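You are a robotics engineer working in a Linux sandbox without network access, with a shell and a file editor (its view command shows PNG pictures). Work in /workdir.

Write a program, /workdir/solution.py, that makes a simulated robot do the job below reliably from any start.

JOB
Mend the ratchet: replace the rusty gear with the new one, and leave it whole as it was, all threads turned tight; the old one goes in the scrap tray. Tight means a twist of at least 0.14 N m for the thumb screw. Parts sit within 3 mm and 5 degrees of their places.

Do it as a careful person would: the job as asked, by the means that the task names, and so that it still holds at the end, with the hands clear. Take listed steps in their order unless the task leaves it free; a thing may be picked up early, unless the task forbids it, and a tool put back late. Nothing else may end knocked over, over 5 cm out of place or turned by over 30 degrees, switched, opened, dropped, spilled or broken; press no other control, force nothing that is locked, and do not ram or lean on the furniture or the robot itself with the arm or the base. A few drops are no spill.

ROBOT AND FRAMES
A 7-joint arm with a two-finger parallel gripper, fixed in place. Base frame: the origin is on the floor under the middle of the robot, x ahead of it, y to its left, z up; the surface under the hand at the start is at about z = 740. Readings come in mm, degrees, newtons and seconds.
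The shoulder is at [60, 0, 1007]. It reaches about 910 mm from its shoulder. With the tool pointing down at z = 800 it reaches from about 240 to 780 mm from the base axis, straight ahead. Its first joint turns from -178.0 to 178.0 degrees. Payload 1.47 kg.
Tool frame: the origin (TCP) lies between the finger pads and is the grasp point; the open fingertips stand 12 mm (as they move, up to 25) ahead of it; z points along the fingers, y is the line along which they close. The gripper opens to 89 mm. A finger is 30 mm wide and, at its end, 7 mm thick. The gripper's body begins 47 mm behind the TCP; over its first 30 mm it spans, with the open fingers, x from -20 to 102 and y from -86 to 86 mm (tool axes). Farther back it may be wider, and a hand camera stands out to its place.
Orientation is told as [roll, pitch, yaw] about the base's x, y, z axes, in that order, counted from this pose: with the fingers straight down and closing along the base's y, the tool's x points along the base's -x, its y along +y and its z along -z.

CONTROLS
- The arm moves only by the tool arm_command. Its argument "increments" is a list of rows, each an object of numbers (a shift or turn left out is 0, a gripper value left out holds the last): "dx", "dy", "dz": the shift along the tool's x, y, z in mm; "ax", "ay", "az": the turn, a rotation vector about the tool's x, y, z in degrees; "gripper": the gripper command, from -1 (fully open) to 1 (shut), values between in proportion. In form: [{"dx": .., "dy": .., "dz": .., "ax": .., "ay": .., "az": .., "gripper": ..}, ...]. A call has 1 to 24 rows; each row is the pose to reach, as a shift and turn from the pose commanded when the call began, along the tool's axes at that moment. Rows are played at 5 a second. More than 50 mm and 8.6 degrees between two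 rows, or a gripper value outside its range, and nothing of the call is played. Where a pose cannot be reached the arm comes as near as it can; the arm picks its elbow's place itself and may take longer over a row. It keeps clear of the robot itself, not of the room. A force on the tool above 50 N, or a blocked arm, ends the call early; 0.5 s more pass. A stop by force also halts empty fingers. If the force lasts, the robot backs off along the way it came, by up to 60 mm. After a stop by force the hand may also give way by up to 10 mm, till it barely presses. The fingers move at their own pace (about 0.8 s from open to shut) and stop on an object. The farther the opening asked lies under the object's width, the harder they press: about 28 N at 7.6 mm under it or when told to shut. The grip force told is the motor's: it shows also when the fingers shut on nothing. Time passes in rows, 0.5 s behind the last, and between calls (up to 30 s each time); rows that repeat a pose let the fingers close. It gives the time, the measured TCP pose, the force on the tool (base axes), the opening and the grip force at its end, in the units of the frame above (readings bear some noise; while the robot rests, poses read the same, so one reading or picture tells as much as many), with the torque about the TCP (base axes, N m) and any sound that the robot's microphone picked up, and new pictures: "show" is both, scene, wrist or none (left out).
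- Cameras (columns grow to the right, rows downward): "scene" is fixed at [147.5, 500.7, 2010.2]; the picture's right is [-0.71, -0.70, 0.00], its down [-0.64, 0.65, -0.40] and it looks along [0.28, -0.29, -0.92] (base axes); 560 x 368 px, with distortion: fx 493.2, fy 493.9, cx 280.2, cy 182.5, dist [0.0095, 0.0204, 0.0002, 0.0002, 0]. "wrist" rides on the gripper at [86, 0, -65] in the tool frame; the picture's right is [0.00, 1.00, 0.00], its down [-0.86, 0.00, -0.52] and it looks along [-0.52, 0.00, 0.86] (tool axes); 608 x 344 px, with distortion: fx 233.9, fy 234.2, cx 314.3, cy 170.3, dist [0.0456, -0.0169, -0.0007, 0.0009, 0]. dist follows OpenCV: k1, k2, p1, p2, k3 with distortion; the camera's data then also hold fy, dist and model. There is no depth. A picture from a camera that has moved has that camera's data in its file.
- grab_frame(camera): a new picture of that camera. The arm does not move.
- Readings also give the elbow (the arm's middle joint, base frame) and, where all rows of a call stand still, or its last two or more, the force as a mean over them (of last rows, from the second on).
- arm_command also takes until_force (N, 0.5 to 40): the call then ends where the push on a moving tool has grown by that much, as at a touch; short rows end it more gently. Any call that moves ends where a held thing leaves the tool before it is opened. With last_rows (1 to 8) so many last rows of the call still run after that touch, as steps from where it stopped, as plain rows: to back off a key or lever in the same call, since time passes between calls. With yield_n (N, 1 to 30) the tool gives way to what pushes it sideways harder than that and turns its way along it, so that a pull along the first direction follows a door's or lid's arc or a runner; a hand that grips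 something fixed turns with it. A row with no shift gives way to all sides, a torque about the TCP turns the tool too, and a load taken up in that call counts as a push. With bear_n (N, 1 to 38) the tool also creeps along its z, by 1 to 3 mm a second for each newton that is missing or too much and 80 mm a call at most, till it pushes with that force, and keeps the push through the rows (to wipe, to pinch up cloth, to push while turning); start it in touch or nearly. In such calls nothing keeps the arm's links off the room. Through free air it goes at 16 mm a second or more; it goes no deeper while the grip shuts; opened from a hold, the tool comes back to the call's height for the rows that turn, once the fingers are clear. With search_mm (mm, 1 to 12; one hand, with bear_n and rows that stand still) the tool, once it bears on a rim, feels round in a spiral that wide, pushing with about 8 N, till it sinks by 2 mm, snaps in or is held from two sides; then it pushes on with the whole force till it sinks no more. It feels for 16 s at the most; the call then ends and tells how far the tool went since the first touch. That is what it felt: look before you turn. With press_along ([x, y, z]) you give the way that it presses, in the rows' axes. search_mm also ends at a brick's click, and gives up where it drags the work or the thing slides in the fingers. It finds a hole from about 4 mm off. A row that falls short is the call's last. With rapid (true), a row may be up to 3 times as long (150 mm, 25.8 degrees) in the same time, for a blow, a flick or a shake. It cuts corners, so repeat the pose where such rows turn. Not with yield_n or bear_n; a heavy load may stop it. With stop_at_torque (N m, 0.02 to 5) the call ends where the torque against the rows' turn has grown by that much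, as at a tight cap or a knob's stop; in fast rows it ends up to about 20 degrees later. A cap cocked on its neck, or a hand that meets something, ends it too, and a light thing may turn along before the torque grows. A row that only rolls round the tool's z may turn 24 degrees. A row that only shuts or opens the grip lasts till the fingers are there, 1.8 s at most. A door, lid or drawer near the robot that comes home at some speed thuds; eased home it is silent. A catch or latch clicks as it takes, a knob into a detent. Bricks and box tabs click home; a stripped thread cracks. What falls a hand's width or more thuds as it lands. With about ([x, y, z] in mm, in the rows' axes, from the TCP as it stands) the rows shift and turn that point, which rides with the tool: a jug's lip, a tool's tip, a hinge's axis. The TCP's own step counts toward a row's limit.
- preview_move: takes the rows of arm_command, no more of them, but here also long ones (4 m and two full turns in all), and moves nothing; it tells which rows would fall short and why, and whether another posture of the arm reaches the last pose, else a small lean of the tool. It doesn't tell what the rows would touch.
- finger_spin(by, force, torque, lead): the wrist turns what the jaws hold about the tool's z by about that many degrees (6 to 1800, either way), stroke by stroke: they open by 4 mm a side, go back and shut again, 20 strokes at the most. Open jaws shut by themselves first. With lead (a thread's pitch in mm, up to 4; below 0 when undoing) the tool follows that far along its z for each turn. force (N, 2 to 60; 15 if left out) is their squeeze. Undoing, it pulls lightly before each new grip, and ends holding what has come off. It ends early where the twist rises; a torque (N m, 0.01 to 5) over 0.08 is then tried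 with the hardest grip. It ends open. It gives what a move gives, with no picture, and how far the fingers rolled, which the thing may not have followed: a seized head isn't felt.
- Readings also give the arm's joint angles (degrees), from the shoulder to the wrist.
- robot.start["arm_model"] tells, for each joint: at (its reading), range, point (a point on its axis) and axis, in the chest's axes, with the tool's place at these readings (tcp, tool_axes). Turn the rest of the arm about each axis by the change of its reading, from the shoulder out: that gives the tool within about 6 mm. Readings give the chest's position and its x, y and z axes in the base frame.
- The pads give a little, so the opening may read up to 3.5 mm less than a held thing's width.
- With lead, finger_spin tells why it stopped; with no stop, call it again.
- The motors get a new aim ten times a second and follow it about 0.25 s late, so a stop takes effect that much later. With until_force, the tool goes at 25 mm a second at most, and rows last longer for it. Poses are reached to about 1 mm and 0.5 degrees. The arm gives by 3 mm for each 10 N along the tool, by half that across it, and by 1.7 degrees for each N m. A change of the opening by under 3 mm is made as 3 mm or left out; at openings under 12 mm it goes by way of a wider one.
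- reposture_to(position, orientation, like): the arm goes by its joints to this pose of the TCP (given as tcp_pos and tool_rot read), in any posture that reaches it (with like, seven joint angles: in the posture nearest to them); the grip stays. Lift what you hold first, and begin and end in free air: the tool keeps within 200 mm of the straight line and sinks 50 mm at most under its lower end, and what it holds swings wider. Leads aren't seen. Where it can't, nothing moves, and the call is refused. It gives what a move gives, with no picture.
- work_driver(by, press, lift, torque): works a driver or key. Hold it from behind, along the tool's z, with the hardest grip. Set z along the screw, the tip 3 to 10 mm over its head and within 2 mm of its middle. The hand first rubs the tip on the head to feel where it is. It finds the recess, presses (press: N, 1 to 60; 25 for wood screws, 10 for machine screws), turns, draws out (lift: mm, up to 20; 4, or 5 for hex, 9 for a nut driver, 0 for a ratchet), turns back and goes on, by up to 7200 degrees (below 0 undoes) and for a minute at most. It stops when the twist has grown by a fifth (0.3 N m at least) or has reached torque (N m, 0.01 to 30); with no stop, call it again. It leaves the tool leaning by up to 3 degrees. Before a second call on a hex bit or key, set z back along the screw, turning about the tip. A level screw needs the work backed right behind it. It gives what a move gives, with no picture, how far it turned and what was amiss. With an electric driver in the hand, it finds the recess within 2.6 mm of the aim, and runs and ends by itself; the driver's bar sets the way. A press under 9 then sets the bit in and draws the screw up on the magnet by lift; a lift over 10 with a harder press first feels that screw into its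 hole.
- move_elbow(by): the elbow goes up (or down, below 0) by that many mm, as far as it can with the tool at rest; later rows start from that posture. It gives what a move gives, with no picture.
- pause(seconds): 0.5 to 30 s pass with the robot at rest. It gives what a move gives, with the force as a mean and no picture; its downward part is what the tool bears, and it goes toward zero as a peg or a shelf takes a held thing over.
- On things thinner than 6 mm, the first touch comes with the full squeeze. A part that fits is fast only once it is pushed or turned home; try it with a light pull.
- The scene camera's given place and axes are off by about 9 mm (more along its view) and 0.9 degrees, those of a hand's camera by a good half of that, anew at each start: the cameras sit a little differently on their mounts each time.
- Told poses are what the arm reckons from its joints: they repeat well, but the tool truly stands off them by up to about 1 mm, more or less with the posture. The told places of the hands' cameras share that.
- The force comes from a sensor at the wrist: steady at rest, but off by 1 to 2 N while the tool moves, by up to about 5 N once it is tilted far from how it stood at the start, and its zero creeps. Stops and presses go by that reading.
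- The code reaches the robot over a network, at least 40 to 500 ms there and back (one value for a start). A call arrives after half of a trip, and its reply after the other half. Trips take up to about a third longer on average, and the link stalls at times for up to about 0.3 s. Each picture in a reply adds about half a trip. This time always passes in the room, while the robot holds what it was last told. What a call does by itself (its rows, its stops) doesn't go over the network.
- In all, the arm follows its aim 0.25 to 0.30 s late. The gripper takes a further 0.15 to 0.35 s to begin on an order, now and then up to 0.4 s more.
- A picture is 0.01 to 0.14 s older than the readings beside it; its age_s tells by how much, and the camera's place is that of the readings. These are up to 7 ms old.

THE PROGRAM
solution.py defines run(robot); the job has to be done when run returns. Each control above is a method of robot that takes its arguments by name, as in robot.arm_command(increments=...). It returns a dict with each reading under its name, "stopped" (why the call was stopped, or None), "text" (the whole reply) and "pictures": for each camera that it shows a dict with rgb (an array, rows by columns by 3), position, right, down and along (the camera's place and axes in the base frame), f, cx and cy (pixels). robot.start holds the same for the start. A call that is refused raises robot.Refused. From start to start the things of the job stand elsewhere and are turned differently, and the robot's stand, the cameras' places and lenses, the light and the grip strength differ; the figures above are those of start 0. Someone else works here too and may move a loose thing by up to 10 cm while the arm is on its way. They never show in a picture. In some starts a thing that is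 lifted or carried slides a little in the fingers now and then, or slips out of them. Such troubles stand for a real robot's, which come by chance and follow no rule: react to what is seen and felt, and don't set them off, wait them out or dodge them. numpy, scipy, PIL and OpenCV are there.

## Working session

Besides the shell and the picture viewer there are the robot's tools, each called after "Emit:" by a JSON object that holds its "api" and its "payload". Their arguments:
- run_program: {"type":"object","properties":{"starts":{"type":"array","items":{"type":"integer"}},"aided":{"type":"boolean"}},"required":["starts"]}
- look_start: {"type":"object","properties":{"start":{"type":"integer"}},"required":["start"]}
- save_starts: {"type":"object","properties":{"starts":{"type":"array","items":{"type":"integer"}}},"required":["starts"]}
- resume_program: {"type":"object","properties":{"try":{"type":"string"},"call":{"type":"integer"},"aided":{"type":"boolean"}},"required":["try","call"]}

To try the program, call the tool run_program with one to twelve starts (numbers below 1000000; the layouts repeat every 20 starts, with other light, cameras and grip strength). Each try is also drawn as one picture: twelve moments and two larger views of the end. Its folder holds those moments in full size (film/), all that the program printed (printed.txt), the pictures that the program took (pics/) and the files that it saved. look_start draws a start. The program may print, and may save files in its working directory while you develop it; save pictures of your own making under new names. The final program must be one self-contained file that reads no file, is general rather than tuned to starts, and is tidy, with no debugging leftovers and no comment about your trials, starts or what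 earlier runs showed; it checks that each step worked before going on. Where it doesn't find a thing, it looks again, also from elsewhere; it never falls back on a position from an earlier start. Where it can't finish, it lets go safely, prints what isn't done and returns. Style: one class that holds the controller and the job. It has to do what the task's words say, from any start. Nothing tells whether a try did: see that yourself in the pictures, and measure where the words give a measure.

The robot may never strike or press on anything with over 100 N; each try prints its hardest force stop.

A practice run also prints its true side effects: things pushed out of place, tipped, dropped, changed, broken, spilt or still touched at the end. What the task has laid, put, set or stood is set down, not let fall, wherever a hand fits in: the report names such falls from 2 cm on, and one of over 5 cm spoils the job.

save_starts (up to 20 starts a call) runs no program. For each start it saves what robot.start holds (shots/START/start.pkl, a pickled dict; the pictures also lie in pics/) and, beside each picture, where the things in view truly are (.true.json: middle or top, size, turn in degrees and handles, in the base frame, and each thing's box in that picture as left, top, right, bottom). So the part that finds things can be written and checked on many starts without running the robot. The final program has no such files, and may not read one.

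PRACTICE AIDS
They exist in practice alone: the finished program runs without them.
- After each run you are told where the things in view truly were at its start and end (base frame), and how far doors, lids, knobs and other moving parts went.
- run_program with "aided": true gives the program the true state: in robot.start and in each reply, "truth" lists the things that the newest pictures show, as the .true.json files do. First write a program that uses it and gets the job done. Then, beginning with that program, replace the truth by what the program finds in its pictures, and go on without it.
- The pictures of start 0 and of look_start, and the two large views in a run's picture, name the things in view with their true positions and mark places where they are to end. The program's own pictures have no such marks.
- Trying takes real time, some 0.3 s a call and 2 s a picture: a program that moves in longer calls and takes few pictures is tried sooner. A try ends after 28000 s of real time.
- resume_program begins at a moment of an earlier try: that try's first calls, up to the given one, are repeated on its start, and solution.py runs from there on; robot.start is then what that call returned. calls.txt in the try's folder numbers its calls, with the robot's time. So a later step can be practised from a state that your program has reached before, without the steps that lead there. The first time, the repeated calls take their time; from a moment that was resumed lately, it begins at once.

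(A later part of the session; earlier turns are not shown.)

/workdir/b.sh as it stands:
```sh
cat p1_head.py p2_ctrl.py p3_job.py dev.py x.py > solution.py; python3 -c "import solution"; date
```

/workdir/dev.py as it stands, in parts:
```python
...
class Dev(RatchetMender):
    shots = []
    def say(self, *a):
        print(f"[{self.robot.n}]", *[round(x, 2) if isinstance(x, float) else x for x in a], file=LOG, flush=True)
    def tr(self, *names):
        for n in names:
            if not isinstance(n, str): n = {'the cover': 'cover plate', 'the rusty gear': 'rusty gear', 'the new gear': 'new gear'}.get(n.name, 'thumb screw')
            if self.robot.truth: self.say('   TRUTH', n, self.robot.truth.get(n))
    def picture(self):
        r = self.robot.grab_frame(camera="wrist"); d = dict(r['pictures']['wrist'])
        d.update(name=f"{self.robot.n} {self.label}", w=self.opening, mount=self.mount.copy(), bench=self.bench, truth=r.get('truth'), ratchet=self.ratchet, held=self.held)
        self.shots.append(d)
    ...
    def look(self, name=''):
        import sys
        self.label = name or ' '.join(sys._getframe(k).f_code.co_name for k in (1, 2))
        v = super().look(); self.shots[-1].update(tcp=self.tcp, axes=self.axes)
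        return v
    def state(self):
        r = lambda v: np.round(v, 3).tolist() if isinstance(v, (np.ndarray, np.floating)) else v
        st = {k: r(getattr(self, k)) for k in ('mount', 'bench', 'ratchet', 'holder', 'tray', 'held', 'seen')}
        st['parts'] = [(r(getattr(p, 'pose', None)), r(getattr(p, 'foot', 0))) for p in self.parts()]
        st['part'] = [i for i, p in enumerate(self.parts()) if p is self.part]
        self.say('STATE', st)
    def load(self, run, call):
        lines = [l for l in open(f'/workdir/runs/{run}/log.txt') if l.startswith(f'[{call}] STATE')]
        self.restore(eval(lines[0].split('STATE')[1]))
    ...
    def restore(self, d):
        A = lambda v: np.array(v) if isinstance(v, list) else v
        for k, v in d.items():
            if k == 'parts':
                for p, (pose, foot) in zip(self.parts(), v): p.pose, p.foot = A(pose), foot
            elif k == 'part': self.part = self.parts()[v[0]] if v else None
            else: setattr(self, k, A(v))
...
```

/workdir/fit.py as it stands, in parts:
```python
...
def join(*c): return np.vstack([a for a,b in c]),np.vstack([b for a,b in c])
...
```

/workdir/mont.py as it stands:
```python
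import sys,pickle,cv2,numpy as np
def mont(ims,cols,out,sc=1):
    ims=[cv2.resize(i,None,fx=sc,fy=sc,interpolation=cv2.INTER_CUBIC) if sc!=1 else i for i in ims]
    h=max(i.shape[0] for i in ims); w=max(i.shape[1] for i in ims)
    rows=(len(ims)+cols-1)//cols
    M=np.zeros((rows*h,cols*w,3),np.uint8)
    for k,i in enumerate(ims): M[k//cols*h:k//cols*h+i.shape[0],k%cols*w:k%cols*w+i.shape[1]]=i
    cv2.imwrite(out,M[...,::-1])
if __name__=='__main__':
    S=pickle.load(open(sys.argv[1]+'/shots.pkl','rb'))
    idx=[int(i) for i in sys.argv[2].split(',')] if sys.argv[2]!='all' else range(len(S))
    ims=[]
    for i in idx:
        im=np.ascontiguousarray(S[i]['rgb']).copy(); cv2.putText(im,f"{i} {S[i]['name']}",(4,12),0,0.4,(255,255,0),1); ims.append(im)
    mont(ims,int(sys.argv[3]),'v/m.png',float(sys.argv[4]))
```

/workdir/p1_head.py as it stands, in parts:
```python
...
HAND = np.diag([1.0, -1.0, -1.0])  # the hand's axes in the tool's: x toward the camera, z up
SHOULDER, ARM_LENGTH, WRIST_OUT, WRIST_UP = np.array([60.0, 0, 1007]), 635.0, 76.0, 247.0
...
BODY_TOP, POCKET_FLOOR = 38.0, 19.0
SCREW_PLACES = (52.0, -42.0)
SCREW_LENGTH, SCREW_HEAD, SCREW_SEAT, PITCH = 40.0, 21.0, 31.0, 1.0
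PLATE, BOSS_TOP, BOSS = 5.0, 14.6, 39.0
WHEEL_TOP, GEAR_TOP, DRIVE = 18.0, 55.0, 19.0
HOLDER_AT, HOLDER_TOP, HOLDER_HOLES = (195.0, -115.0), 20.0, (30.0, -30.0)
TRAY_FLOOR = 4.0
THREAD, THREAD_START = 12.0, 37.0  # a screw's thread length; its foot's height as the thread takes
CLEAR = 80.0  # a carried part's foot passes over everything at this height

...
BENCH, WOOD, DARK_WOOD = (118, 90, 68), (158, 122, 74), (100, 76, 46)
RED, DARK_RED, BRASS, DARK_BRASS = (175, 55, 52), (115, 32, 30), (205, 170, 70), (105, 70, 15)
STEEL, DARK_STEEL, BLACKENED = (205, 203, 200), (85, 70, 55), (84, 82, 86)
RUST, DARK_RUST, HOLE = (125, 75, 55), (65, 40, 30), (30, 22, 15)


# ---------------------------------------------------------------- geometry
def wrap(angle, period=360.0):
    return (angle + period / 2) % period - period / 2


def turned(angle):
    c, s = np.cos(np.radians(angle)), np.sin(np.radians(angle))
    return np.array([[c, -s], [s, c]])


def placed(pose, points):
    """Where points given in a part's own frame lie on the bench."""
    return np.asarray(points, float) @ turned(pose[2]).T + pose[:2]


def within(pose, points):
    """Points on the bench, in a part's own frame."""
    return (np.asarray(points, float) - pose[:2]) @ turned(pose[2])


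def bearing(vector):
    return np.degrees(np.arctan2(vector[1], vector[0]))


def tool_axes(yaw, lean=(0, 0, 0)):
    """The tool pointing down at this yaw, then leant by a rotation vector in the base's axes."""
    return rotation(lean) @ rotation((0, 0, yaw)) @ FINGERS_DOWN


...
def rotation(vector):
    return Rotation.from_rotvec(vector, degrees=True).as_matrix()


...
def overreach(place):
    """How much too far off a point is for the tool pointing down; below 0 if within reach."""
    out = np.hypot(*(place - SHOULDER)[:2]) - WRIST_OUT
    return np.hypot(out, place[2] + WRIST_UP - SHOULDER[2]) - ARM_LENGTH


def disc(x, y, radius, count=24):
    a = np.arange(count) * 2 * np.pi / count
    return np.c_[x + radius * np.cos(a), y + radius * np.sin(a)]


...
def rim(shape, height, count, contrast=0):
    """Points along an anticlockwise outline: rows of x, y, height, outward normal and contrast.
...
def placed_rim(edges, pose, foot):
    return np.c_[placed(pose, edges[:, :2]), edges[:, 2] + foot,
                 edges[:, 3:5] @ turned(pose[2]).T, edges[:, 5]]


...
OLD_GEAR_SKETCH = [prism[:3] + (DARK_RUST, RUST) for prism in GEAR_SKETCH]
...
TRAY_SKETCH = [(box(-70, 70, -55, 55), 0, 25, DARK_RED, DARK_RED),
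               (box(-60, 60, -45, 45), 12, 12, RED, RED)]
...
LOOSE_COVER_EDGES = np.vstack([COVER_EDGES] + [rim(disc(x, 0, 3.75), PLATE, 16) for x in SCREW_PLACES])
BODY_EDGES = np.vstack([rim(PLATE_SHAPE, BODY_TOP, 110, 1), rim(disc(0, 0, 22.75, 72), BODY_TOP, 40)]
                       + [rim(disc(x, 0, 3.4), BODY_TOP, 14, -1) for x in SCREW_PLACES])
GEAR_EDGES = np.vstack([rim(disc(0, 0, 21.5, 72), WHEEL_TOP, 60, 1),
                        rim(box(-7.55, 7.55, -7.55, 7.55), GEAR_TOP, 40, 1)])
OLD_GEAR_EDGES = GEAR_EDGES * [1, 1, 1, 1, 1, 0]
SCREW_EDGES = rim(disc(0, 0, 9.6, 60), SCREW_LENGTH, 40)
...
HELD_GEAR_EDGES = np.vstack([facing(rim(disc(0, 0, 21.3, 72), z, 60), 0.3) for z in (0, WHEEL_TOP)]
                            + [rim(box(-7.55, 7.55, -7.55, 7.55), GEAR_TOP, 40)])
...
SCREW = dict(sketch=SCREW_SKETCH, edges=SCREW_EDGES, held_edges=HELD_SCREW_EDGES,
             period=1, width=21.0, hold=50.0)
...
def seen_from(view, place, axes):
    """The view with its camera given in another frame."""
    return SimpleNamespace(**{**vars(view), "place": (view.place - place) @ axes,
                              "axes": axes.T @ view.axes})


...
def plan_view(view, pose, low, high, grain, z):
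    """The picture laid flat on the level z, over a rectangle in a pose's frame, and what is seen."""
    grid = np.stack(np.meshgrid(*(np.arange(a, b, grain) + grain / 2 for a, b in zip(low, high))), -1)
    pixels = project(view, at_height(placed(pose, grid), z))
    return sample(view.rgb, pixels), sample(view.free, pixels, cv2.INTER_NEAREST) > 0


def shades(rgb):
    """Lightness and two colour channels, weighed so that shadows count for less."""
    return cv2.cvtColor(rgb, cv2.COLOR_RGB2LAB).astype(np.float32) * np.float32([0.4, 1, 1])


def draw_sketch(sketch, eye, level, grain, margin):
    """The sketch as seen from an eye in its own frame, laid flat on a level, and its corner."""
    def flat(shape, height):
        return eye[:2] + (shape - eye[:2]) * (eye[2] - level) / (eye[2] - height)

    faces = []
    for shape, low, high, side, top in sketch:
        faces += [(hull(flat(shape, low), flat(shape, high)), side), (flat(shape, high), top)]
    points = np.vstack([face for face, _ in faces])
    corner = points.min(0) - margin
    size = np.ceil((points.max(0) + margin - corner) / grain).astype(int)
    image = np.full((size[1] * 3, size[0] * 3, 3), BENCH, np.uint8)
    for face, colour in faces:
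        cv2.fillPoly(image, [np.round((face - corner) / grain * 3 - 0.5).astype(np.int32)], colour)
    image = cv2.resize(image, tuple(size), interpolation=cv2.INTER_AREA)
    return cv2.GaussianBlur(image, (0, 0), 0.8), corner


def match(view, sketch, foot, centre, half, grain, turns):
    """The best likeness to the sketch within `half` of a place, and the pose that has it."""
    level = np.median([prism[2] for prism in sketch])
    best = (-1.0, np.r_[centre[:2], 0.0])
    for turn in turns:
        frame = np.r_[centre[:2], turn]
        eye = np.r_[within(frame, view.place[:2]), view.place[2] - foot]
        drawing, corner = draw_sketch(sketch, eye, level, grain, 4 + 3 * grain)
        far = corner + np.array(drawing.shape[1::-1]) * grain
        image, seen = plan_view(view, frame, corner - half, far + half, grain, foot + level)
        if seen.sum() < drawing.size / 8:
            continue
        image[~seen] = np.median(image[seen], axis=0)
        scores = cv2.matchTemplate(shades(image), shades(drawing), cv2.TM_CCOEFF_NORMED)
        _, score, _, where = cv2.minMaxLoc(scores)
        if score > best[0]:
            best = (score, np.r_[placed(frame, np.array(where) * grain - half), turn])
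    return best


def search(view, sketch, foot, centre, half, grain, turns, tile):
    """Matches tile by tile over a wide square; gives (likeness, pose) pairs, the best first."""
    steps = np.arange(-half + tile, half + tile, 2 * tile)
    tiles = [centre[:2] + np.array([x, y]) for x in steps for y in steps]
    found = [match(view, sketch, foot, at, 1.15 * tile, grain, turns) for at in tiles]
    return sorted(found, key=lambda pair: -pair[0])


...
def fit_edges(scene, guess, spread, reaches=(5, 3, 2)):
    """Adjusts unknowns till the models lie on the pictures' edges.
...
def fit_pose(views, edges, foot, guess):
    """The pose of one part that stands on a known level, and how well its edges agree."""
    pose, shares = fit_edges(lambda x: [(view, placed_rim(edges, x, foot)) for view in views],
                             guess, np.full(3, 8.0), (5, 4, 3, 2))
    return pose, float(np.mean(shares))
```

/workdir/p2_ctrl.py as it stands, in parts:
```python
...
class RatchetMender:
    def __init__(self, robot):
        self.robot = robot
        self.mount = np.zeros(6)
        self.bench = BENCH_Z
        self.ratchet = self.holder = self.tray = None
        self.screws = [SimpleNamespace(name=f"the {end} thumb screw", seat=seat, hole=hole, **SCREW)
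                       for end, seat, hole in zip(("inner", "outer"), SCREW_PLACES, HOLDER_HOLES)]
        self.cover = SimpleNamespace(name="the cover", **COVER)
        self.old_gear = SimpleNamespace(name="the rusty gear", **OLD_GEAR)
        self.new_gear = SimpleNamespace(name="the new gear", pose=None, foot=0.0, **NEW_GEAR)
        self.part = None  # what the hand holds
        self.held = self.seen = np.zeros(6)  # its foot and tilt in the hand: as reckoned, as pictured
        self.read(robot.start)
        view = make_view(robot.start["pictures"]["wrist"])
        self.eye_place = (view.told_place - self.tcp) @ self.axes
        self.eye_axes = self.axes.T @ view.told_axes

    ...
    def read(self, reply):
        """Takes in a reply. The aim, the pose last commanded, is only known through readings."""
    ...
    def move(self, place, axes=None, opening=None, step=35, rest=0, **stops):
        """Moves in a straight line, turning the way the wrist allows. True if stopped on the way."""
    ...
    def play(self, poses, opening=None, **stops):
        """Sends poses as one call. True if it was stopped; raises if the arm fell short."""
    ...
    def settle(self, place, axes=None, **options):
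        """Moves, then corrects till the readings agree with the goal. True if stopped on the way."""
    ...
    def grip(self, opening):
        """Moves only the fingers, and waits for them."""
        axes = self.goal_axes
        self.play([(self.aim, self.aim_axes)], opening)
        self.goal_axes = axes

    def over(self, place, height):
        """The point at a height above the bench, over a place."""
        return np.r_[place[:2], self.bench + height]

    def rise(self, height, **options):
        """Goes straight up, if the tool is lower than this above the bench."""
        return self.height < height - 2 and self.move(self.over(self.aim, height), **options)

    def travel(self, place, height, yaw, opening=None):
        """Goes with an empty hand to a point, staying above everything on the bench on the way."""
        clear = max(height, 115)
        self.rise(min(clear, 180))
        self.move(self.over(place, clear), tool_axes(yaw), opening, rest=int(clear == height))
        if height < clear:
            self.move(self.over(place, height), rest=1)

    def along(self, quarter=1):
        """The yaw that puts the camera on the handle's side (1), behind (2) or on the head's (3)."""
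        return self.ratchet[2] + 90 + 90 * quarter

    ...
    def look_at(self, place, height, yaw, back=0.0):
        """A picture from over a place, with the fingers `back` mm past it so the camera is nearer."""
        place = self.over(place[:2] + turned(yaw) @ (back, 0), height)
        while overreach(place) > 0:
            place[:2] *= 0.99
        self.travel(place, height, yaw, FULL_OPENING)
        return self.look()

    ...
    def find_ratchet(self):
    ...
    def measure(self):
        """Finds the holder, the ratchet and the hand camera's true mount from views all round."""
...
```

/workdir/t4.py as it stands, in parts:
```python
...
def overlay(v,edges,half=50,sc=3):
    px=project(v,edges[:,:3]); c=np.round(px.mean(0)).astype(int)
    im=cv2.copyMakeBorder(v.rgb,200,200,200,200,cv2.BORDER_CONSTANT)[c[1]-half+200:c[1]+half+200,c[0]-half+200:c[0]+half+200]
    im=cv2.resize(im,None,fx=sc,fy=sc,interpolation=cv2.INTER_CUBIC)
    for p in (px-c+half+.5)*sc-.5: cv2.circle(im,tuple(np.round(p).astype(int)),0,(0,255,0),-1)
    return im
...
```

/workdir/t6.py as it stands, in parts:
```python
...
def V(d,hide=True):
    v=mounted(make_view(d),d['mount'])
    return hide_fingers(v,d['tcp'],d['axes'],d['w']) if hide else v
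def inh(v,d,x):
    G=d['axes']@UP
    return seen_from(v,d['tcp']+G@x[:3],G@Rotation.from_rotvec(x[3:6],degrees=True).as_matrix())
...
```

```bash
cd /workdir && cp p3_job.py old_p3.py && python3 - <<'E'
import re
s=open('p1_head.py').read()
s=s.replace("""CLEAR = 80.0  # a carried""","""TIGHT = 0.2  # N m; the job asks for 0.14 at least
CLEAR = 80.0  # a carried""")
open('p1_head.py','w').write(s)
s=open('p2_ctrl.py').read()
s=s.replace("""        self.ratchet = self.holder = self.tray = None
        self.screws = [SimpleNamespace(name=f"the {end} thumb screw", seat=seat, hole=hole, **SCREW)
""","""        self.ratchet = self.holder = self.tray = None
        self.screws = [SimpleNamespace(name=f"the {end} thumb screw", seat=seat, hole=hole,
                                       threaded=True, **SCREW)
""")
open('p2_ctrl.py','w').write(s)
E
cat > p3_job.py <<'E'

    def survey(self):
        self.find_ratchet()
        self.measure()
        for screw in self.screws:
            screw.pose, screw.foot = self.seat_of(screw), SCREW_SEAT
        self.cover.pose, self.cover.foot = self.ratchet, BODY_TOP
        self.old_gear.pose, self.old_gear.foot = self.ratchet, POCKET_FLOOR

    def seat_of(self, screw):
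        return np.r_[placed(self.ratchet, (screw.seat, 0)), 0]

    def see_body(self):
        """Measures the open ratchet anew, as it has some play in its cradle."""
        view = self.look_at(self.ratchet, 115, self.along(), back=15)
        pose, share = fit_pose([view], BODY_EDGES, self.bench, self.ratchet)
        self.say('body', pose, share)
        if share < 0.6:
            raise RuntimeError("the ratchet's open head can't be made out")
        self.ratchet = pose

    # ------------------------------------------------------------ finding loose things

    def lookouts(self):
        """Pictures from high up that between them cover the bench round the ratchet."""
        for place in ((-20, -60), (-170, -70), (150, -130), (300, -130)):
            yield self.look_at(placed(self.ratchet, place), 300, self.along())

    def spot(self, part, pose, foot):
        """Looks closely for a part near a pose, and notes where it stands. True if it is there."""
        view, level = self.look_at(pose, 115, self.along(), back=15), self.bench + foot
        fitted, share = fit_pose([view], part.edges, level, pose)
        self.say('spot', part.name, fitted, share)
        if share < 0.75:
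            score, rough = match(view, part.sketch, level, pose, 70, 2, np.arange(0, part.period, 10))
            _, rough = match(view, part.sketch, level, rough, 6, 1, rough[2] + np.arange(-6, 7, 3))
            other, other_share = fit_pose([view], part.edges, level, rough)
            self.say('  or', score, other, other_share)
            if score > 0.45 and other_share > share:
                fitted, share = other, other_share
        self.tr(part)
        if share > 0.6:
            part.pose, part.foot = fitted, foot
        return share > 0.6

    def locate(self, part):
        """Finds a part where it was last seen, else by looking all round."""
        if part.pose is not None and self.spot(part, part.pose, part.foot):
            return
        for view in self.lookouts():
            found = search(view, part.sketch, self.bench, placed(self.ratchet, (40, -70)), 360, 2.5,
                           np.arange(0, part.period, 20), 45)
            self.say('locate', part.name, [(round(s, 2), within(self.ratchet, p[:2]).round()) for s, p in found[:3]])
            for score, pose in found[:2]:
                if score > 0.55 and self.spot(part, pose, 0):
                    return
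        raise RuntimeError(f"{part.name} can't be found")

    def tray_in(self, view, centre, half):
        score, pose = search(view, TRAY_SKETCH, self.bench, centre, half, 4, np.arange(0, 180, 10), 90)[0]
        self.say('tray', score, pose)
        self.tr('scrap tray')
        return pose if score > 0.5 else None

    def locate_tray(self):
        for view in self.lookouts():
            self.tray = self.tray_in(view, placed(self.ratchet, (-100, -60)), 360)
            if self.tray is not None:
                return
        raise RuntimeError("the scrap tray can't be found")

    def bare_place(self):
        """A place on the robot's side of the holder where nothing lies on the bench."""
        view = self.look_at(placed(self.ratchet, (270, -200)), 260, self.along())

        def clutter(place):
            image, seen = plan_view(view, np.r_[place, self.ratchet[2]], (-75, -55), (90, 55), 3, self.bench)
            colours = shades(image)[seen]
            if seen.mean() < 0.8:
                return np.inf
            self.say('clutter', np.percentile(np.linalg.norm(colours - np.median(colours, 0), axis=1), 99))
            return max(12, np.percentile(np.linalg.norm(colours - np.median(colours, 0), axis=1), 99))

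        return min(placed(self.ratchet, [(190, -210), (100, -210), (280, -210)]), key=clutter)

    # ------------------------------------------------------------ handling a part

    def in_hand(self, part, guesses):
        """The part's foot and tilt in the hand's axes as a picture shows them, and how surely."""
        view, hand = self.look(), self.axes @ HAND

        def scene(x):
            return [(seen_from(view, self.tcp + hand @ x[:3], hand @ rotation(x[3:])), part.held_edges)]

        spread = np.array([3, 1.5, 3, 0.5, 4, 0.1 if part.period == 1 else 3])
        best = (guesses[0], 0.0)
        for guess in guesses:
            pose, (share,) = fit_edges(scene, guess, spread, (6, 4, 3, 2))
            if share > best[1]:
                best = (pose, share)
            if share > 0.8:
                break
        self.say('in hand', part.name, best[0], best[1])
        self.tr(part)
        return best

    def reckon_hold(self, part):
        """The part's foot and tilt in the hand's axes, going by where both stand."""
        hand = self.axes @ HAND
        turn = self.yaw + 180 + wrap(part.pose[2] - self.yaw - 180, part.period)
        tilt = Rotation.from_matrix(hand.T @ rotation((0, 0, turn))).as_rotvec(degrees=True)
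        return np.r_[(self.over(part.pose, part.foot) - self.tcp) @ hand, tilt]

    def reach_for(self, part, yaw):
        """Puts the open fingers round a part, and makes sure that it is between them."""
        self.travel(part.pose, part.foot + part.hold + 36, yaw, part.width + 17)
        if self.settle(self.over(part.pose, part.foot + part.hold), until_force=6):
            raise RuntimeError(f"the fingers met something on the way to {part.name}")
        self.held = self.reckon_hold(part)
        self.seen, share = self.in_hand(part, [self.held])
        if share < 0.5 or np.linalg.norm((self.seen - self.held)[:2]) > 4:
            raise RuntimeError(f"{part.name} isn't where it was seen")

    def fetch(self, part):
        """Finds a part and grips it from above."""
        self.locate(part)
        behind = within(self.ratchet, part.pose[:2])[1] > 40
        yaw = self.along() - 45 * behind  # keeps the hand off the leaflet
        self.reach_for(part, yaw + wrap(part.pose[2] + 180 - yaw, part.period))
        self.grip(0)
        self.part = part
        self.check_grip()
        self.held[1] = self.seen[1] = 0
        self.seen, _ = self.in_hand(part, [self.seen])

    def check_grip(self):
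        if abs(self.opening - self.part.width) > 4:
            raise RuntimeError(f"{self.part.name} isn't in the fingers")

    def check_hold(self):
        """Looks whether the held part has slid, and allows for it if so."""
        self.check_grip()
        guesses = [self.seen + (-tilt * self.part.hold / 90, 0, -slide, 0, tilt, 0)
                   for slide in (0, 4, 8) for tilt in (0, -8, 8, -16, 16)]
        seen, share = self.in_hand(self.part, guesses)
        if share > 0.55 and (np.abs(seen - self.seen) > (1.2, 9, 1.5, 9, 2, 0.8)).any():
            self.say('SLID', seen - self.seen)
            self.held, self.seen = self.held + seen - self.seen, seen

    def pose_for(self, place, height, yaw):
        """The tool's place and axes that bring the held part's foot to a point.

        The part is upright there, unless the tool has to lean outward to reach so far.
        """
        foot = self.over(place, height)
        hand = tool_axes(yaw) @ HAND @ rotation(self.held[3:]).T
        lean = np.degrees(max(overreach(foot - hand @ self.held[:3]), 0) / WRIST_UP)
        hand = rotation(np.r_[turned(bearing(foot - SHOULDER)) @ (0, -lean), 0]) @ hand
        return foot - hand @ self.held[:3], hand @ HAND

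    @property
    def foot(self):
        """The held part's foot: its place on the bench and its height."""
        return self.tcp + self.axes @ HAND @ self.held[:3] - (0, 0, self.bench)

    def lift(self):
        """Draws the held part straight up till it clears everything."""
        up = np.array([0, 0, 1.0])
        if self.move(self.aim + min(25, CLEAR - self.foot[2]) * up, step=5, until_force=12):
            self.check_grip()
            raise RuntimeError(f"{self.part.name} doesn't come free")
        self.move(*self.pose_for(self.foot, CLEAR, self.yaw), step=15)
        self.check_grip()

    def carry(self, place, yaw, height):
        """Lifts the held part, takes it to a place and there down to a height."""
        self.lift()
        for level in (CLEAR, height):
            stopped = self.move(*self.pose_for(place, level, yaw), step=25, rest=1)
            self.check_hold()
            if stopped:
                raise RuntimeError(f"{self.part.name} met something on the way")

    def lower(self, place, yaw, height):
        """Lowers the held part gently till it touches. True if it has come down to a height."""
        self.move(*self.pose_for(place, height - 6, yaw), step=2, until_force=4)
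        self.check_grip()
        self.say('lowered', self.foot, height)
        self.tr(self.part)
        return self.foot[2] < height + 2.5

    def insert(self, place, yaw, rim_height, seat):
        """Puts the held part into a hole or over a peg, feeling for it if it lands on the rim."""
        self.carry(place, yaw, min(rim_height + 8, CLEAR - 2))
        for reach in (2, 4, 0):
            self.settle(*self.pose_for(place, rim_height + 3, yaw), until_force=4)
            if self.lower(place, yaw, seat):
                return
            if reach:
                self.play([(self.aim, self.aim_axes)] * 3, bear_n=8, search_mm=reach)
                self.check_hold()
                self.say('searched', self.foot)
                self.tr(self.part)
                if self.foot[2] < seat + 2.5:
                    return
        raise RuntimeError(f"{self.part.name} doesn't go in")

    def release(self, foot):
        """Lets go of the part where it stands, and leaves it straight up."""
        part, self.part = self.part, None
        part.pose, part.foot = np.r_[self.foot[:2], self.yaw + 180 + self.held[5]], foot
        self.grip(part.width + 17)
        self.move(self.aim - 35 * self.aim_axes[:, 2])

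    def free_hand(self):
        """After a trouble: puts back what the hand still holds, and leaves it open and clear."""
        part = self.part
        if part is not None and abs(self.opening - part.width) < 4:
            try:
                self.insert(part.pose, self.yaw, part.foot + 20, part.foot)
            except RuntimeError:
                self.move(self.aim - (0, 0, self.foot[2] + 6), step=3, until_force=4)
            self.release(part.foot)
        elif part is not None:
            self.part, part.pose, part.foot = None, np.r_[self.foot[:2], self.yaw + 180], 0.0
            self.read(self.robot.pause(seconds=8))
        if self.height < 115:
            self.grip(max(self.opening, 38))
            self.rise(115, until_force=15)

    # ------------------------------------------------------------ the steps of the job

    def spin(self, screw, **options):
        """Turns a thumb screw for a while, its head well between the pads; gives why it stopped."""
        if self.part is None:
            self.settle(self.over(screw.pose, SCREW_SEAT + screw.hold + 2), tool_axes(self.yaw))
        return self.read(self.robot.finger_spin(force=15, **options))["stopped"] or ""

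    def unscrew(self, screw):
        self.reach_for(screw, self.along())
        bias = self.seen - self.held
        for _ in range(5):
            self.spin(screw, by=-1800, lead=-PITCH)
            if abs(self.opening - screw.width) < 4:
                break
        else:
            raise RuntimeError(f"{screw.name} doesn't come out")
        self.part, screw.threaded, screw.foot = screw, False, THREAD_START
        self.seen, _ = self.in_hand(screw, [np.array([0, 0, z - screw.hold, 0, 0, 0]) for z in (2, -2, 6)])
        self.held = self.seen - bias

    def take_out(self, screw):
        """Undoes a thumb screw and stands it in the holder."""
        if screw.threaded:
            self.unscrew(screw)
        else:
            self.fetch(screw)
        self.insert(placed(self.holder, (screw.hole, 0)), self.yaw, HOLDER_TOP, HOLDER_TOP - THREAD)
        self.release(HOLDER_TOP - THREAD)
        if not self.spot(screw, screw.pose, screw.foot):
            raise RuntimeError(f"{screw.name} doesn't stand in the holder")

    def take_cover_off(self):
        place = self.bare_place()
        self.fetch(self.cover)
        self.carry(place, self.along(), 30)
        if not self.lower(place, self.along(), 0):
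            raise RuntimeError("something lies where the cover was to go")
        self.release(0)

    def scrap_old_gear(self):
        gear = self.old_gear
        self.locate_tray()
        self.fetch(gear)
        for _ in range(3):
            place = self.tray[:2] * (1 - np.clip(overreach(self.over(self.tray, CLEAR)), 0, 15) / 780)
            self.carry(place, self.along(), 40)
            tray = self.tray_in(self.look(), self.tray, 180)
            if tray is None or np.linalg.norm(tray[:2] - self.tray[:2]) < 12:
                break
            self.tray = tray
        if not self.lower(place, self.along(), TRAY_FLOOR + 3):
            raise RuntimeError("the rusty gear doesn't reach the tray's floor")
        self.release(TRAY_FLOOR)
        self.check_scrapped()

    def check_scrapped(self):
        gear = self.old_gear
        self.locate_tray()
        if not self.spot(gear, gear.pose, gear.foot) or (
                np.abs(within(self.tray, gear.pose[:2])) > (50, 35)).any():
            raise RuntimeError("the rusty gear isn't in the tray")

    def fit_new_gear(self):
        gear = self.new_gear
        self.see_body()
        self.fetch(gear)
        self.insert(self.ratchet, self.along(), BODY_TOP, POCKET_FLOOR)
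        self.release(POCKET_FLOOR)
        if not self.spot(gear, gear.pose, gear.foot) or np.linalg.norm((gear.pose - self.ratchet)[:2]) > 3:
            raise RuntimeError("the new gear doesn't sit in the ratchet")

    def fit_cover(self):
        cover, holes = self.cover, [(x, 0) for x in SCREW_PLACES]
        if cover.foot != BODY_TOP:
            self.see_body()
        self.fetch(cover)
        self.carry(self.ratchet, self.along(), CLEAR - 2)
        for height in (GEAR_TOP, BODY_TOP + 3):
            self.settle(*self.pose_for(self.ratchet, height, self.along()), step=3, until_force=4)
        if not self.lower(self.ratchet, self.along(), BODY_TOP):
            raise RuntimeError("the cover doesn't go on")
        self.release(BODY_TOP)
        if not self.spot(cover, self.ratchet, BODY_TOP):
            raise RuntimeError("the cover isn't on the ratchet")
        self.say('cover off by', (placed(cover.pose, holes) - placed(self.ratchet, holes)).ravel())
        if np.linalg.norm(placed(cover.pose, holes) - placed(self.ratchet, holes), axis=1).max() > 1.3:
            raise RuntimeError("the cover's holes aren't over the threads")

    def start_screw(self, screw):
        """Puts a thumb screw in and gives it the first turns."""
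        self.fetch(screw)
        place = (self.seat_of(screw)[:2] + placed(self.cover.pose, (screw.seat, 0))) / 2
        self.insert(place, self.along(), BODY_TOP + PLATE, THREAD_START)
        self.spin(screw, by=720, lead=PITCH, torque=TIGHT)
        self.part, screw.pose, screw.foot = None, self.seat_of(screw), THREAD_START - 2
        self.rise(115)

    def tighten(self, screw):
        """Turns a thumb screw down till the twist is reached twice running."""
        self.reach_for(screw, self.along())
        stops = 0
        for _ in range(8):
            stop = self.spin(screw, by=360 if stops else 1800, lead=PITCH, torque=TIGHT)
            stops = stops + 1 if "torque asked" in stop or "too hard" in stop else 0
            if stops == 2:
                break
        else:
            raise RuntimeError(f"{screw.name} doesn't come tight")
        screw.foot = SCREW_SEAT
        self.reach_for(screw, self.along())
        self.say('seated', self.seen - self.held)
        self.rise(115)

    def attempt(self, step, *parts):
        """Does a step, starting it anew after a trouble. True if it has worked."""
        for _ in range(4):
            try:
                step(*parts)
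                self.say('DONE', step.__name__)
                self.state()
                return True
            except (RuntimeError, self.robot.Refused) as trouble:
                print(f"Trouble: {trouble}.")
                self.say('TROUBLE', step.__name__, trouble)
                self.state()
                self.free_hand()
        return False

    def mend(self):
        inner, outer = self.screws
        steps = [("finding the ratchet", self.survey),
                 ("taking out the inner thumb screw", self.take_out, inner),
                 ("taking out the outer thumb screw", self.take_out, outer),
                 ("taking off the cover", self.take_cover_off),
                 ("putting the rusty gear in the scrap tray", self.scrap_old_gear),
                 ("fitting the new gear", self.fit_new_gear),
                 ("putting the cover on", self.fit_cover),
                 ("putting in the inner thumb screw", self.start_screw, inner),
                 ("putting in the outer thumb screw", self.start_screw, outer),
                 ("tightening the outer thumb screw", self.tighten, outer),
                 ("tightening the inner thumb screw", self.tighten, inner)]
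        del steps[:self.first]
        while steps and self.attempt(*steps[0][1:]):
            steps.pop(0)
        self.rise(200)
        if steps:
            print("Not done: " + "; ".join(step[0] for step in steps) + ".")
        else:
            print("The ratchet is mended.")
E
python3 - <<'E'
s=open('/workdir/dev.py').read()
s=s.replace("    shots = []\n","    shots = []\n    first = 0\n")
s=s.replace("st['part'] = [i","st['threaded'] = [p.threaded for p in self.screws]\n        st['part'] = [i")
s=s.replace("            elif k == 'part':","            elif k == 'threaded':\n                for p, t in zip(self.screws, v): p.threaded = t\n            elif k == 'part':")
open('/workdir/dev.py','w').write(s)
E
cat > x.py <<'E'
def experiment(m):
    m.mend()
E
cat > lg.sh <<'E'
grep -v '^    #[0-9]* arm_command [0-9]* {[^}]*} .*s)$' runs/$1/log.txt | grep -v STATE | cut -c1-${2:-220}
E
sh b.sh
cat > t11.py <<'E'
from t6 import *
S=pickle.load(open('runs/010_start13/shots.pkl','rb'))
print([ (i,d['name']) for i,d in enumerate(S)])
S2=pickle.load(open('runs/008_start13/shots.pkl','rb'))
print([ (i,d['name']) for i,d in enumerate(S2)])
E
python3 t11.py
```

```text
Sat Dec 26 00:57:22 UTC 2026
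[(0, '5 look look_at'), (1, '8 look look_at'), (2, '10 look look_at'), (3, '14 look in_hand'), (4, '21 look look_at'), (5, '24 look look_at'), (6, '27 look look_at'), (7, '29 look look_at'), (8, '31 look look_at'), (9, '34 look look_at'), (10, '36 look look_at'), (11, '43 look in_hand'), (12, '48 look in_hand'), (13, '50 look in_hand'), (14, '60 look look_at'), (15, '63 look look_at'), (16, '67 look in_hand'), (17, '72 look in_hand'), (18, '83 look look_at'), (19, '85 look look_at'), (20, '92 look in_hand'), (21, '97 look in_hand'), (22, '99 look in_hand'), (23, '104 spun')]
[(0, '4 '), (1, '7 '), (2, '11 '), (3, '15 '), (4, '18 '), (5, '20 '), (6, '23 '), (7, '28 '), (8, '33 at screw'), (9, '37 off'), (10, '39 lifted'), (11, '42 over holder'), (12, '45 near hole'), (13, '47 lowered'), (14, '50 parked'), (15, '57 at screw'), (16, '61 off'), (17, '63 lifted'), (18, '66 over holder'), (19, '71 near hole'), (20, '73 lowered'), (21, '76 parked'), (22, '78 '), (23, '80 '), (24, '87 at cover'), (25, '89 cover gripped'), (26, '91 cover up'), (27, '93 cover lifted'), (28, '95 cover carried'), (29, '98 cover down'), (30, '102 '), (31, '104 '), (32, '106 '), (33, '108 '), (34, '116 gear gripped'), (35, '118 gear up'), (36, '120 gear lifted'), (37, '124 gear down'), (38, '128 '), (39, '131 '), (40, '135 '), (41, '139 '), (42, '143 ')]
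```

```bash
cd /workdir && cat > t11.py <<'E'
from t6 import *
ims=[]
def T(run,i,edges,foot,pose,name):
    d=pickle.load(open(f'runs/{run}/shots.pkl','rb'))[i]; v=V(d)
    tr=[t for t in (d['truth'] or []) if t['name']==name and 'centre' in t]
    p,s=fit_pose([v],edges,d['bench']+foot,np.array(pose,float))
    print(run,i,name,p,round(s,2),d['tcp'],[(t['centre'],t['yaw']) for t in tr])
    ims.append(overlay(v,placed_rim(edges,p,d['bench']+foot),90,2))
R=[630.6,90.8,270.27]
T('010_start13',18,LOOSE_COVER_EDGES,38,R,'cover plate')
T('010_start13',14,GEAR_EDGES,19,R,'new gear')
T('010_start13',0,GEAR_EDGES,19,R,'new gear')
T('010_start13',0,LOOSE_COVER_EDGES,38,R,'cover plate')
T('010_start13',14,LOOSE_COVER_EDGES,38,R,'cover plate')
for i in (22,23): T('008_start13',i,LOOSE_COVER_EDGES,38,R,'cover plate')
for i in (30,31,32,33): T('008_start13',i,OLD_GEAR_EDGES,19,R,'rusty gear')
T('010_start13',0,OLD_GEAR_EDGES,19,R,'new gear')
mont(ims,4,'v/m.png')
E
python3 t11.py; grep -n "def overlay" -A14 t4.py
```

```text
010_start13 18 cover plate [631.49  91.95 270.34] 0.81 [631.3  105.5  855.74] [([631.0, 84.0, 785.0], -90.0)]
010_start13 14 new gear [630.69  91.19 270.6 ] 0.81 [630.07 106.07 845.42] [([630.0, 90.0, 786.0], -90.0)]
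010_start13 0 new gear [630.05  90.1  266.1 ] 0.22 [631.01 106.23 845.35] [([485.0, 332.0, 767.0], -117.0)]
010_start13 0 cover plate [630.89  90.72 269.52] 0.4 [631.01 106.23 845.35] [([441.0, -107.0, 747.0], -90.0)]
010_start13 14 cover plate [631.15  90.8  269.24] 0.47 [630.07 106.07 845.42] [([441.0, -107.0, 747.0], -90.0)]
008_start13 22 cover plate [630.49  91.16 270.32] 0.83 [631.  116.3 856.6] [([630.0, 83.0, 785.0], -90.0)]
008_start13 23 cover plate [630.48  91.   270.08] 0.88 [630.  150.6 856.2] [([630.0, 83.0, 785.0], -90.0)]
008_start13 30 rusty gear [630.6   90.8  270.27] 0.0 [441.6 -39.5 855.7] [([630.0, 90.0, 786.0], -90.0)]
008_start13 31 rusty gear [630.6   91.15 270.51] 0.54 [630.5 160.6 854.8] [([630.0, 90.0, 786.0], -90.0)]
008_start13 32 rusty gear [630.68  89.69 286.82] 0.52 [631.  110.4 855.6] [([630.0, 90.0, 786.0], -90.0)]
008_start13 33 rusty gear [632.21  91.16 270.19] 0.56 [561.   90.7 855.1] [([630.0, 90.0, 786.0], -90.0)]
010_start13 0 new gear [632.02  91.43 272.03] 0.4 [631.01 106.23 845.35] [([485.0, 332.0, 767.0], -117.0)]
9:def overlay(v,edges,half=50,sc=3):
10-    px=project(v,edges[:,:3]); c=np.round(px.mean(0)).astype(int)
11-    im=cv2.copyMakeBorder(v.rgb,200,200,200,200,cv2.BORDER_CONSTANT)[c[1]-half+200:c[1]+half+200,c[0]-half+200:c[0]+half+200]
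12-    im=cv2.resize(im,None,fx=sc,fy=sc,interpolation=cv2.INTER_CUBIC)
13-    for p in (px-c+half+.5)*sc-.5: cv2.circle(im,tuple(np.round(p).astype(int)),0,(0,255,0),-1)
14-    return im
15-if __name__=='__main__':
16-  ims=[]
17-  for r in sorted(M):
18-    S=pickle.load(open(r+'/shots.pkl','rb'))
19-    for d in S[-3:]:
20-        ax=Rotation.from_euler('xyz',d['rot'],degrees=True).as_matrix()@FINGERS_DOWN
21-        v=hide_fingers(mounted(make_view(d),M[r]),np.array(d['tcp']),ax,d['w']); tp=tru(d,'new gear')
22-        if tp is None: continue
23-        s,p=match(v,GEAR_SKETCH,740,tp[:2]+(7,-5),40,1.2,np.arange(0,90,7.5))
```

View /workdir/v/m.png

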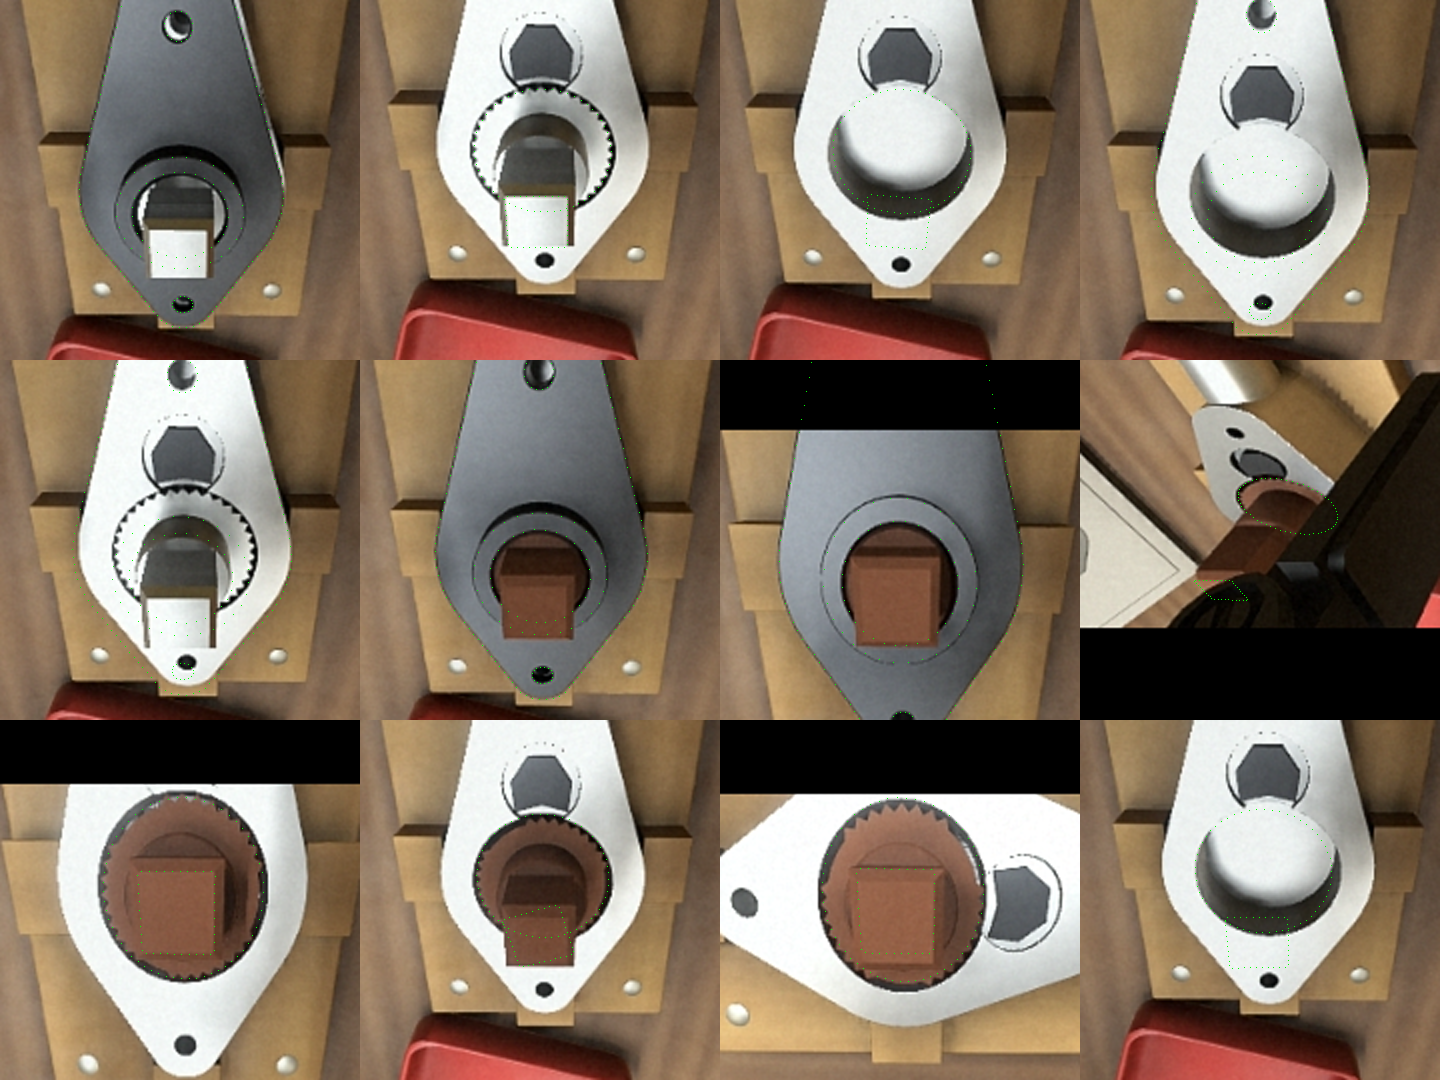

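```bash
cd /workdir && python3 - <<'E'
s=open('p1_head.py').read()
s=s.replace("""def draw_sketch(sketch, eye, level, grain, margin):""","""def draw_sketch(sketch, eye, level, grain, ground):""")
s=s.replace("""    faces = []
    for shape, low, high, side, top in sketch:""","""    faces, margin = [], 4 + 3 * grain
    for shape, low, high, side, top in sketch:""")
s=s.replace("size[0] * 3, 3), BENCH, np.uint8)","size[0] * 3, 3), ground, np.uint8)")
s=s.replace("def match(view, sketch, foot, centre, half, grain, turns):","def match(view, sketch, foot, centre, half, grain, turns, ground=BENCH):")
s=s.replace("draw_sketch(sketch, eye, level, grain, 4 + 3 * grain)","draw_sketch(sketch, eye, level, grain, ground)")
s=s.replace("""RUST, DARK_RUST, HOLE = (125, 75, 55), (65, 40, 30), (30, 22, 15)
""","""RUST, DARK_RUST, HOLE = (125, 75, 55), (65, 40, 30), (30, 22, 15)
GROUNDS = {TRAY_FLOOR: RED, POCKET_FLOOR: STEEL, THREAD_START: BLACKENED}  # round a foot so high
""")
s=s.replace("OLD_GEAR_EDGES = GEAR_EDGES * [1, 1, 1, 1, 1, 0]","OLD_GEAR_EDGES = rim(disc(0, 0, 21.5, 72), WHEEL_TOP, 60)")
open('p1_head.py','w').write(s)
E
cat > t11.py <<'E'
from t6 import *
ims=[]
def T(run,i,foot,ground):
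    d=pickle.load(open(f'runs/{run}/shots.pkl','rb'))[i]; v=V(d)
    tr=[t for t in (d['truth'] or []) if t['name']=='rusty gear' and 'centre' in t]
    if not tr: return
    lv=d['bench']+foot; pose=np.r_[tr[0]['centre'][:2],0]+(8,-6,0)
    score,rough=match(v,OLD_GEAR_SKETCH,lv,pose,70,2,np.arange(0,90,10),ground)
    _,rough=match(v,OLD_GEAR_SKETCH,lv,rough,6,1,rough[2]+np.arange(-6,7,3),ground)
    p,s=fit_pose([v],OLD_GEAR_EDGES,lv,rough)
    print(run,i,round(score,2),rough,p,round(s,2),d['tcp'],[(t['centre'],t['yaw']) for t in tr])
for r in ('008_start13','008_start2','008_start3'):
    for i in (31,32,33): T(r,i,19,STEEL)
    for i in (38,39): T(r,i,0,BENCH)
    S=pickle.load(open(f'runs/{r}/shots.pkl','rb'))
    for i in (34,35,36,37):
        d=S[i]; v=V(d); g=np.r_[0,0,-61.,0,0,0]
        x,sh=fit_edges(lambda x:[(inh(v,d,x),HELD_GEAR_EDGES)],g,np.array([3,1.5,3,.5,4,3]),(6,4,3,2))
        print('  held',i,x,np.round(sh,2)); ims.append(overlay(inh(v,d,x),HELD_GEAR_EDGES,70,2))
mont(ims,4,'v/m.png')
E
python3 t11.py
```

```text
008_start13 31 0.65 [630.63  91.95  26.  ] [629.26  90.71  25.89] 0.63 [630.5 160.6 854.8] [([630.0, 90.0, 786.0], -90.0)]
008_start13 32 0.68 [629.94  91.65  56.  ] [630.67  89.67  56.96] 0.65 [631.  110.4 855.6] [([630.0, 90.0, 786.0], -90.0)]
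008_start13 33 0.62 [629.08  91.61  14.  ] [629.34  90.6   12.87] 0.63 [561.   90.7 855.1] [([630.0, 90.0, 786.0], -90.0)]
008_start13 38 -1.0 [ 489. -226.    0.] [ 489. -226.    0.] 0.0 [629.5 161.8 853.9] [([481.0, -220.0, 768.0], -90.0)]
008_start13 39 -1.0 [ 489. -226.    0.] [ 489. -226.    0.] 0.0 [630.2 160.9 810.3] [([481.0, -220.0, 768.0], -90.0)]
  held 34 [  3.06  -0.64 -59.11   0.12   0.34  -0.81] [0.62]
  held 35 [  0.45   0.85 -63.19   0.01  -0.86  -0.45] [0.69]
  held 36 [ -1.44  -0.68 -63.82  -0.     0.11  -0.54] [0.79]
  held 37 [ -0.86  -0.81 -63.74  -0.03  -0.28  -0.26] [0.67]
008_start2 31 0.65 [679.71  40.71   7.  ] [679.89  38.92   7.44] 0.53 [679.5 110.8 855.9] [([680.0, 40.0, 786.0], -90.0)]
008_start2 32 0.65 [679.32  40.64  14.  ] [679.78  39.16  13.16] 0.6 [679.6  60.2 855.9] [([680.0, 40.0, 786.0], -90.0)]
008_start2 33 0.62 [678.89  40.47  86.  ] [679.01  41.04  83.85] 0.7 [610.   39.6 856.2] [([680.0, 40.0, 786.0], -90.0)]
008_start2 38 -1.0 [ 539. -277.    0.] [ 539. -277.    0.] 0.0 [679.4 110.4 854.7] [([531.0, -271.0, 768.0], -90.0)]
008_start2 39 -1.0 [ 539. -277.    0.] [ 539. -277.    0.] 0.0 [679.5 109.9 810.5] [([531.0, -271.0, 768.0], -90.0)]
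  held 34 [  2.48  -0.08 -61.38  -0.    -0.98   0.13] [0.65]
  held 35 [ -1.86  -0.42 -64.13   0.03   0.23  -0.33] [0.66]
  held 36 [ -1.59  -0.7  -64.31  -0.01   0.37   0.56] [0.73]
  held 37 [ -0.87  -0.55 -63.96   0.02  -0.41  -0.21] [0.54]
008_start3 31 0.65 [629.73  91.51  26.  ] [629.25  91.64  23.45] 0.72 [629.9 160.8 855.3] [([630.0, 90.0, 786.0], -90.0)]
008_start3 32 0.71 [630.29  90.88  14.  ] [629.75  89.22  13.42] 0.6 [629.7 110.4 855. ] [([630.0, 90.0, 786.0], -90.0)]
008_start3 33 0.63 [628.81  90.35  24.  ] [629.03  90.14  23.1 ] 0.67 [559.5  90.1 855. ] [([630.0, 90.0, 786.0], -90.0)]
008_start3 38 -1.0 [ 489. -227.    0.] [ 489. -227.    0.] 0.0 [630.7 160.4 854.8] [([481.0, -221.0, 768.0], -90.0)]
008_start3 39 -1.0 [ 489. -227.    0.] [ 489. -227.    0.] 0.0 [630.6 160.5 810.2] [([481.0, -221.0, 768.0], -90.0)]
  held 34 [  3.11   0.69 -62.07   0.02  -2.12  -0.28] [0.63]
  held 35 [ -1.48  -0.5  -63.5    0.05   0.36   0.38] [0.73]
  held 36 [  1.83  -0.2  -55.3    0.01   5.19   0.8 ] [0.69]
  held 37 [ -0.31  -0.62 -63.62   0.01  -0.07  -0.13] [0.58]
```

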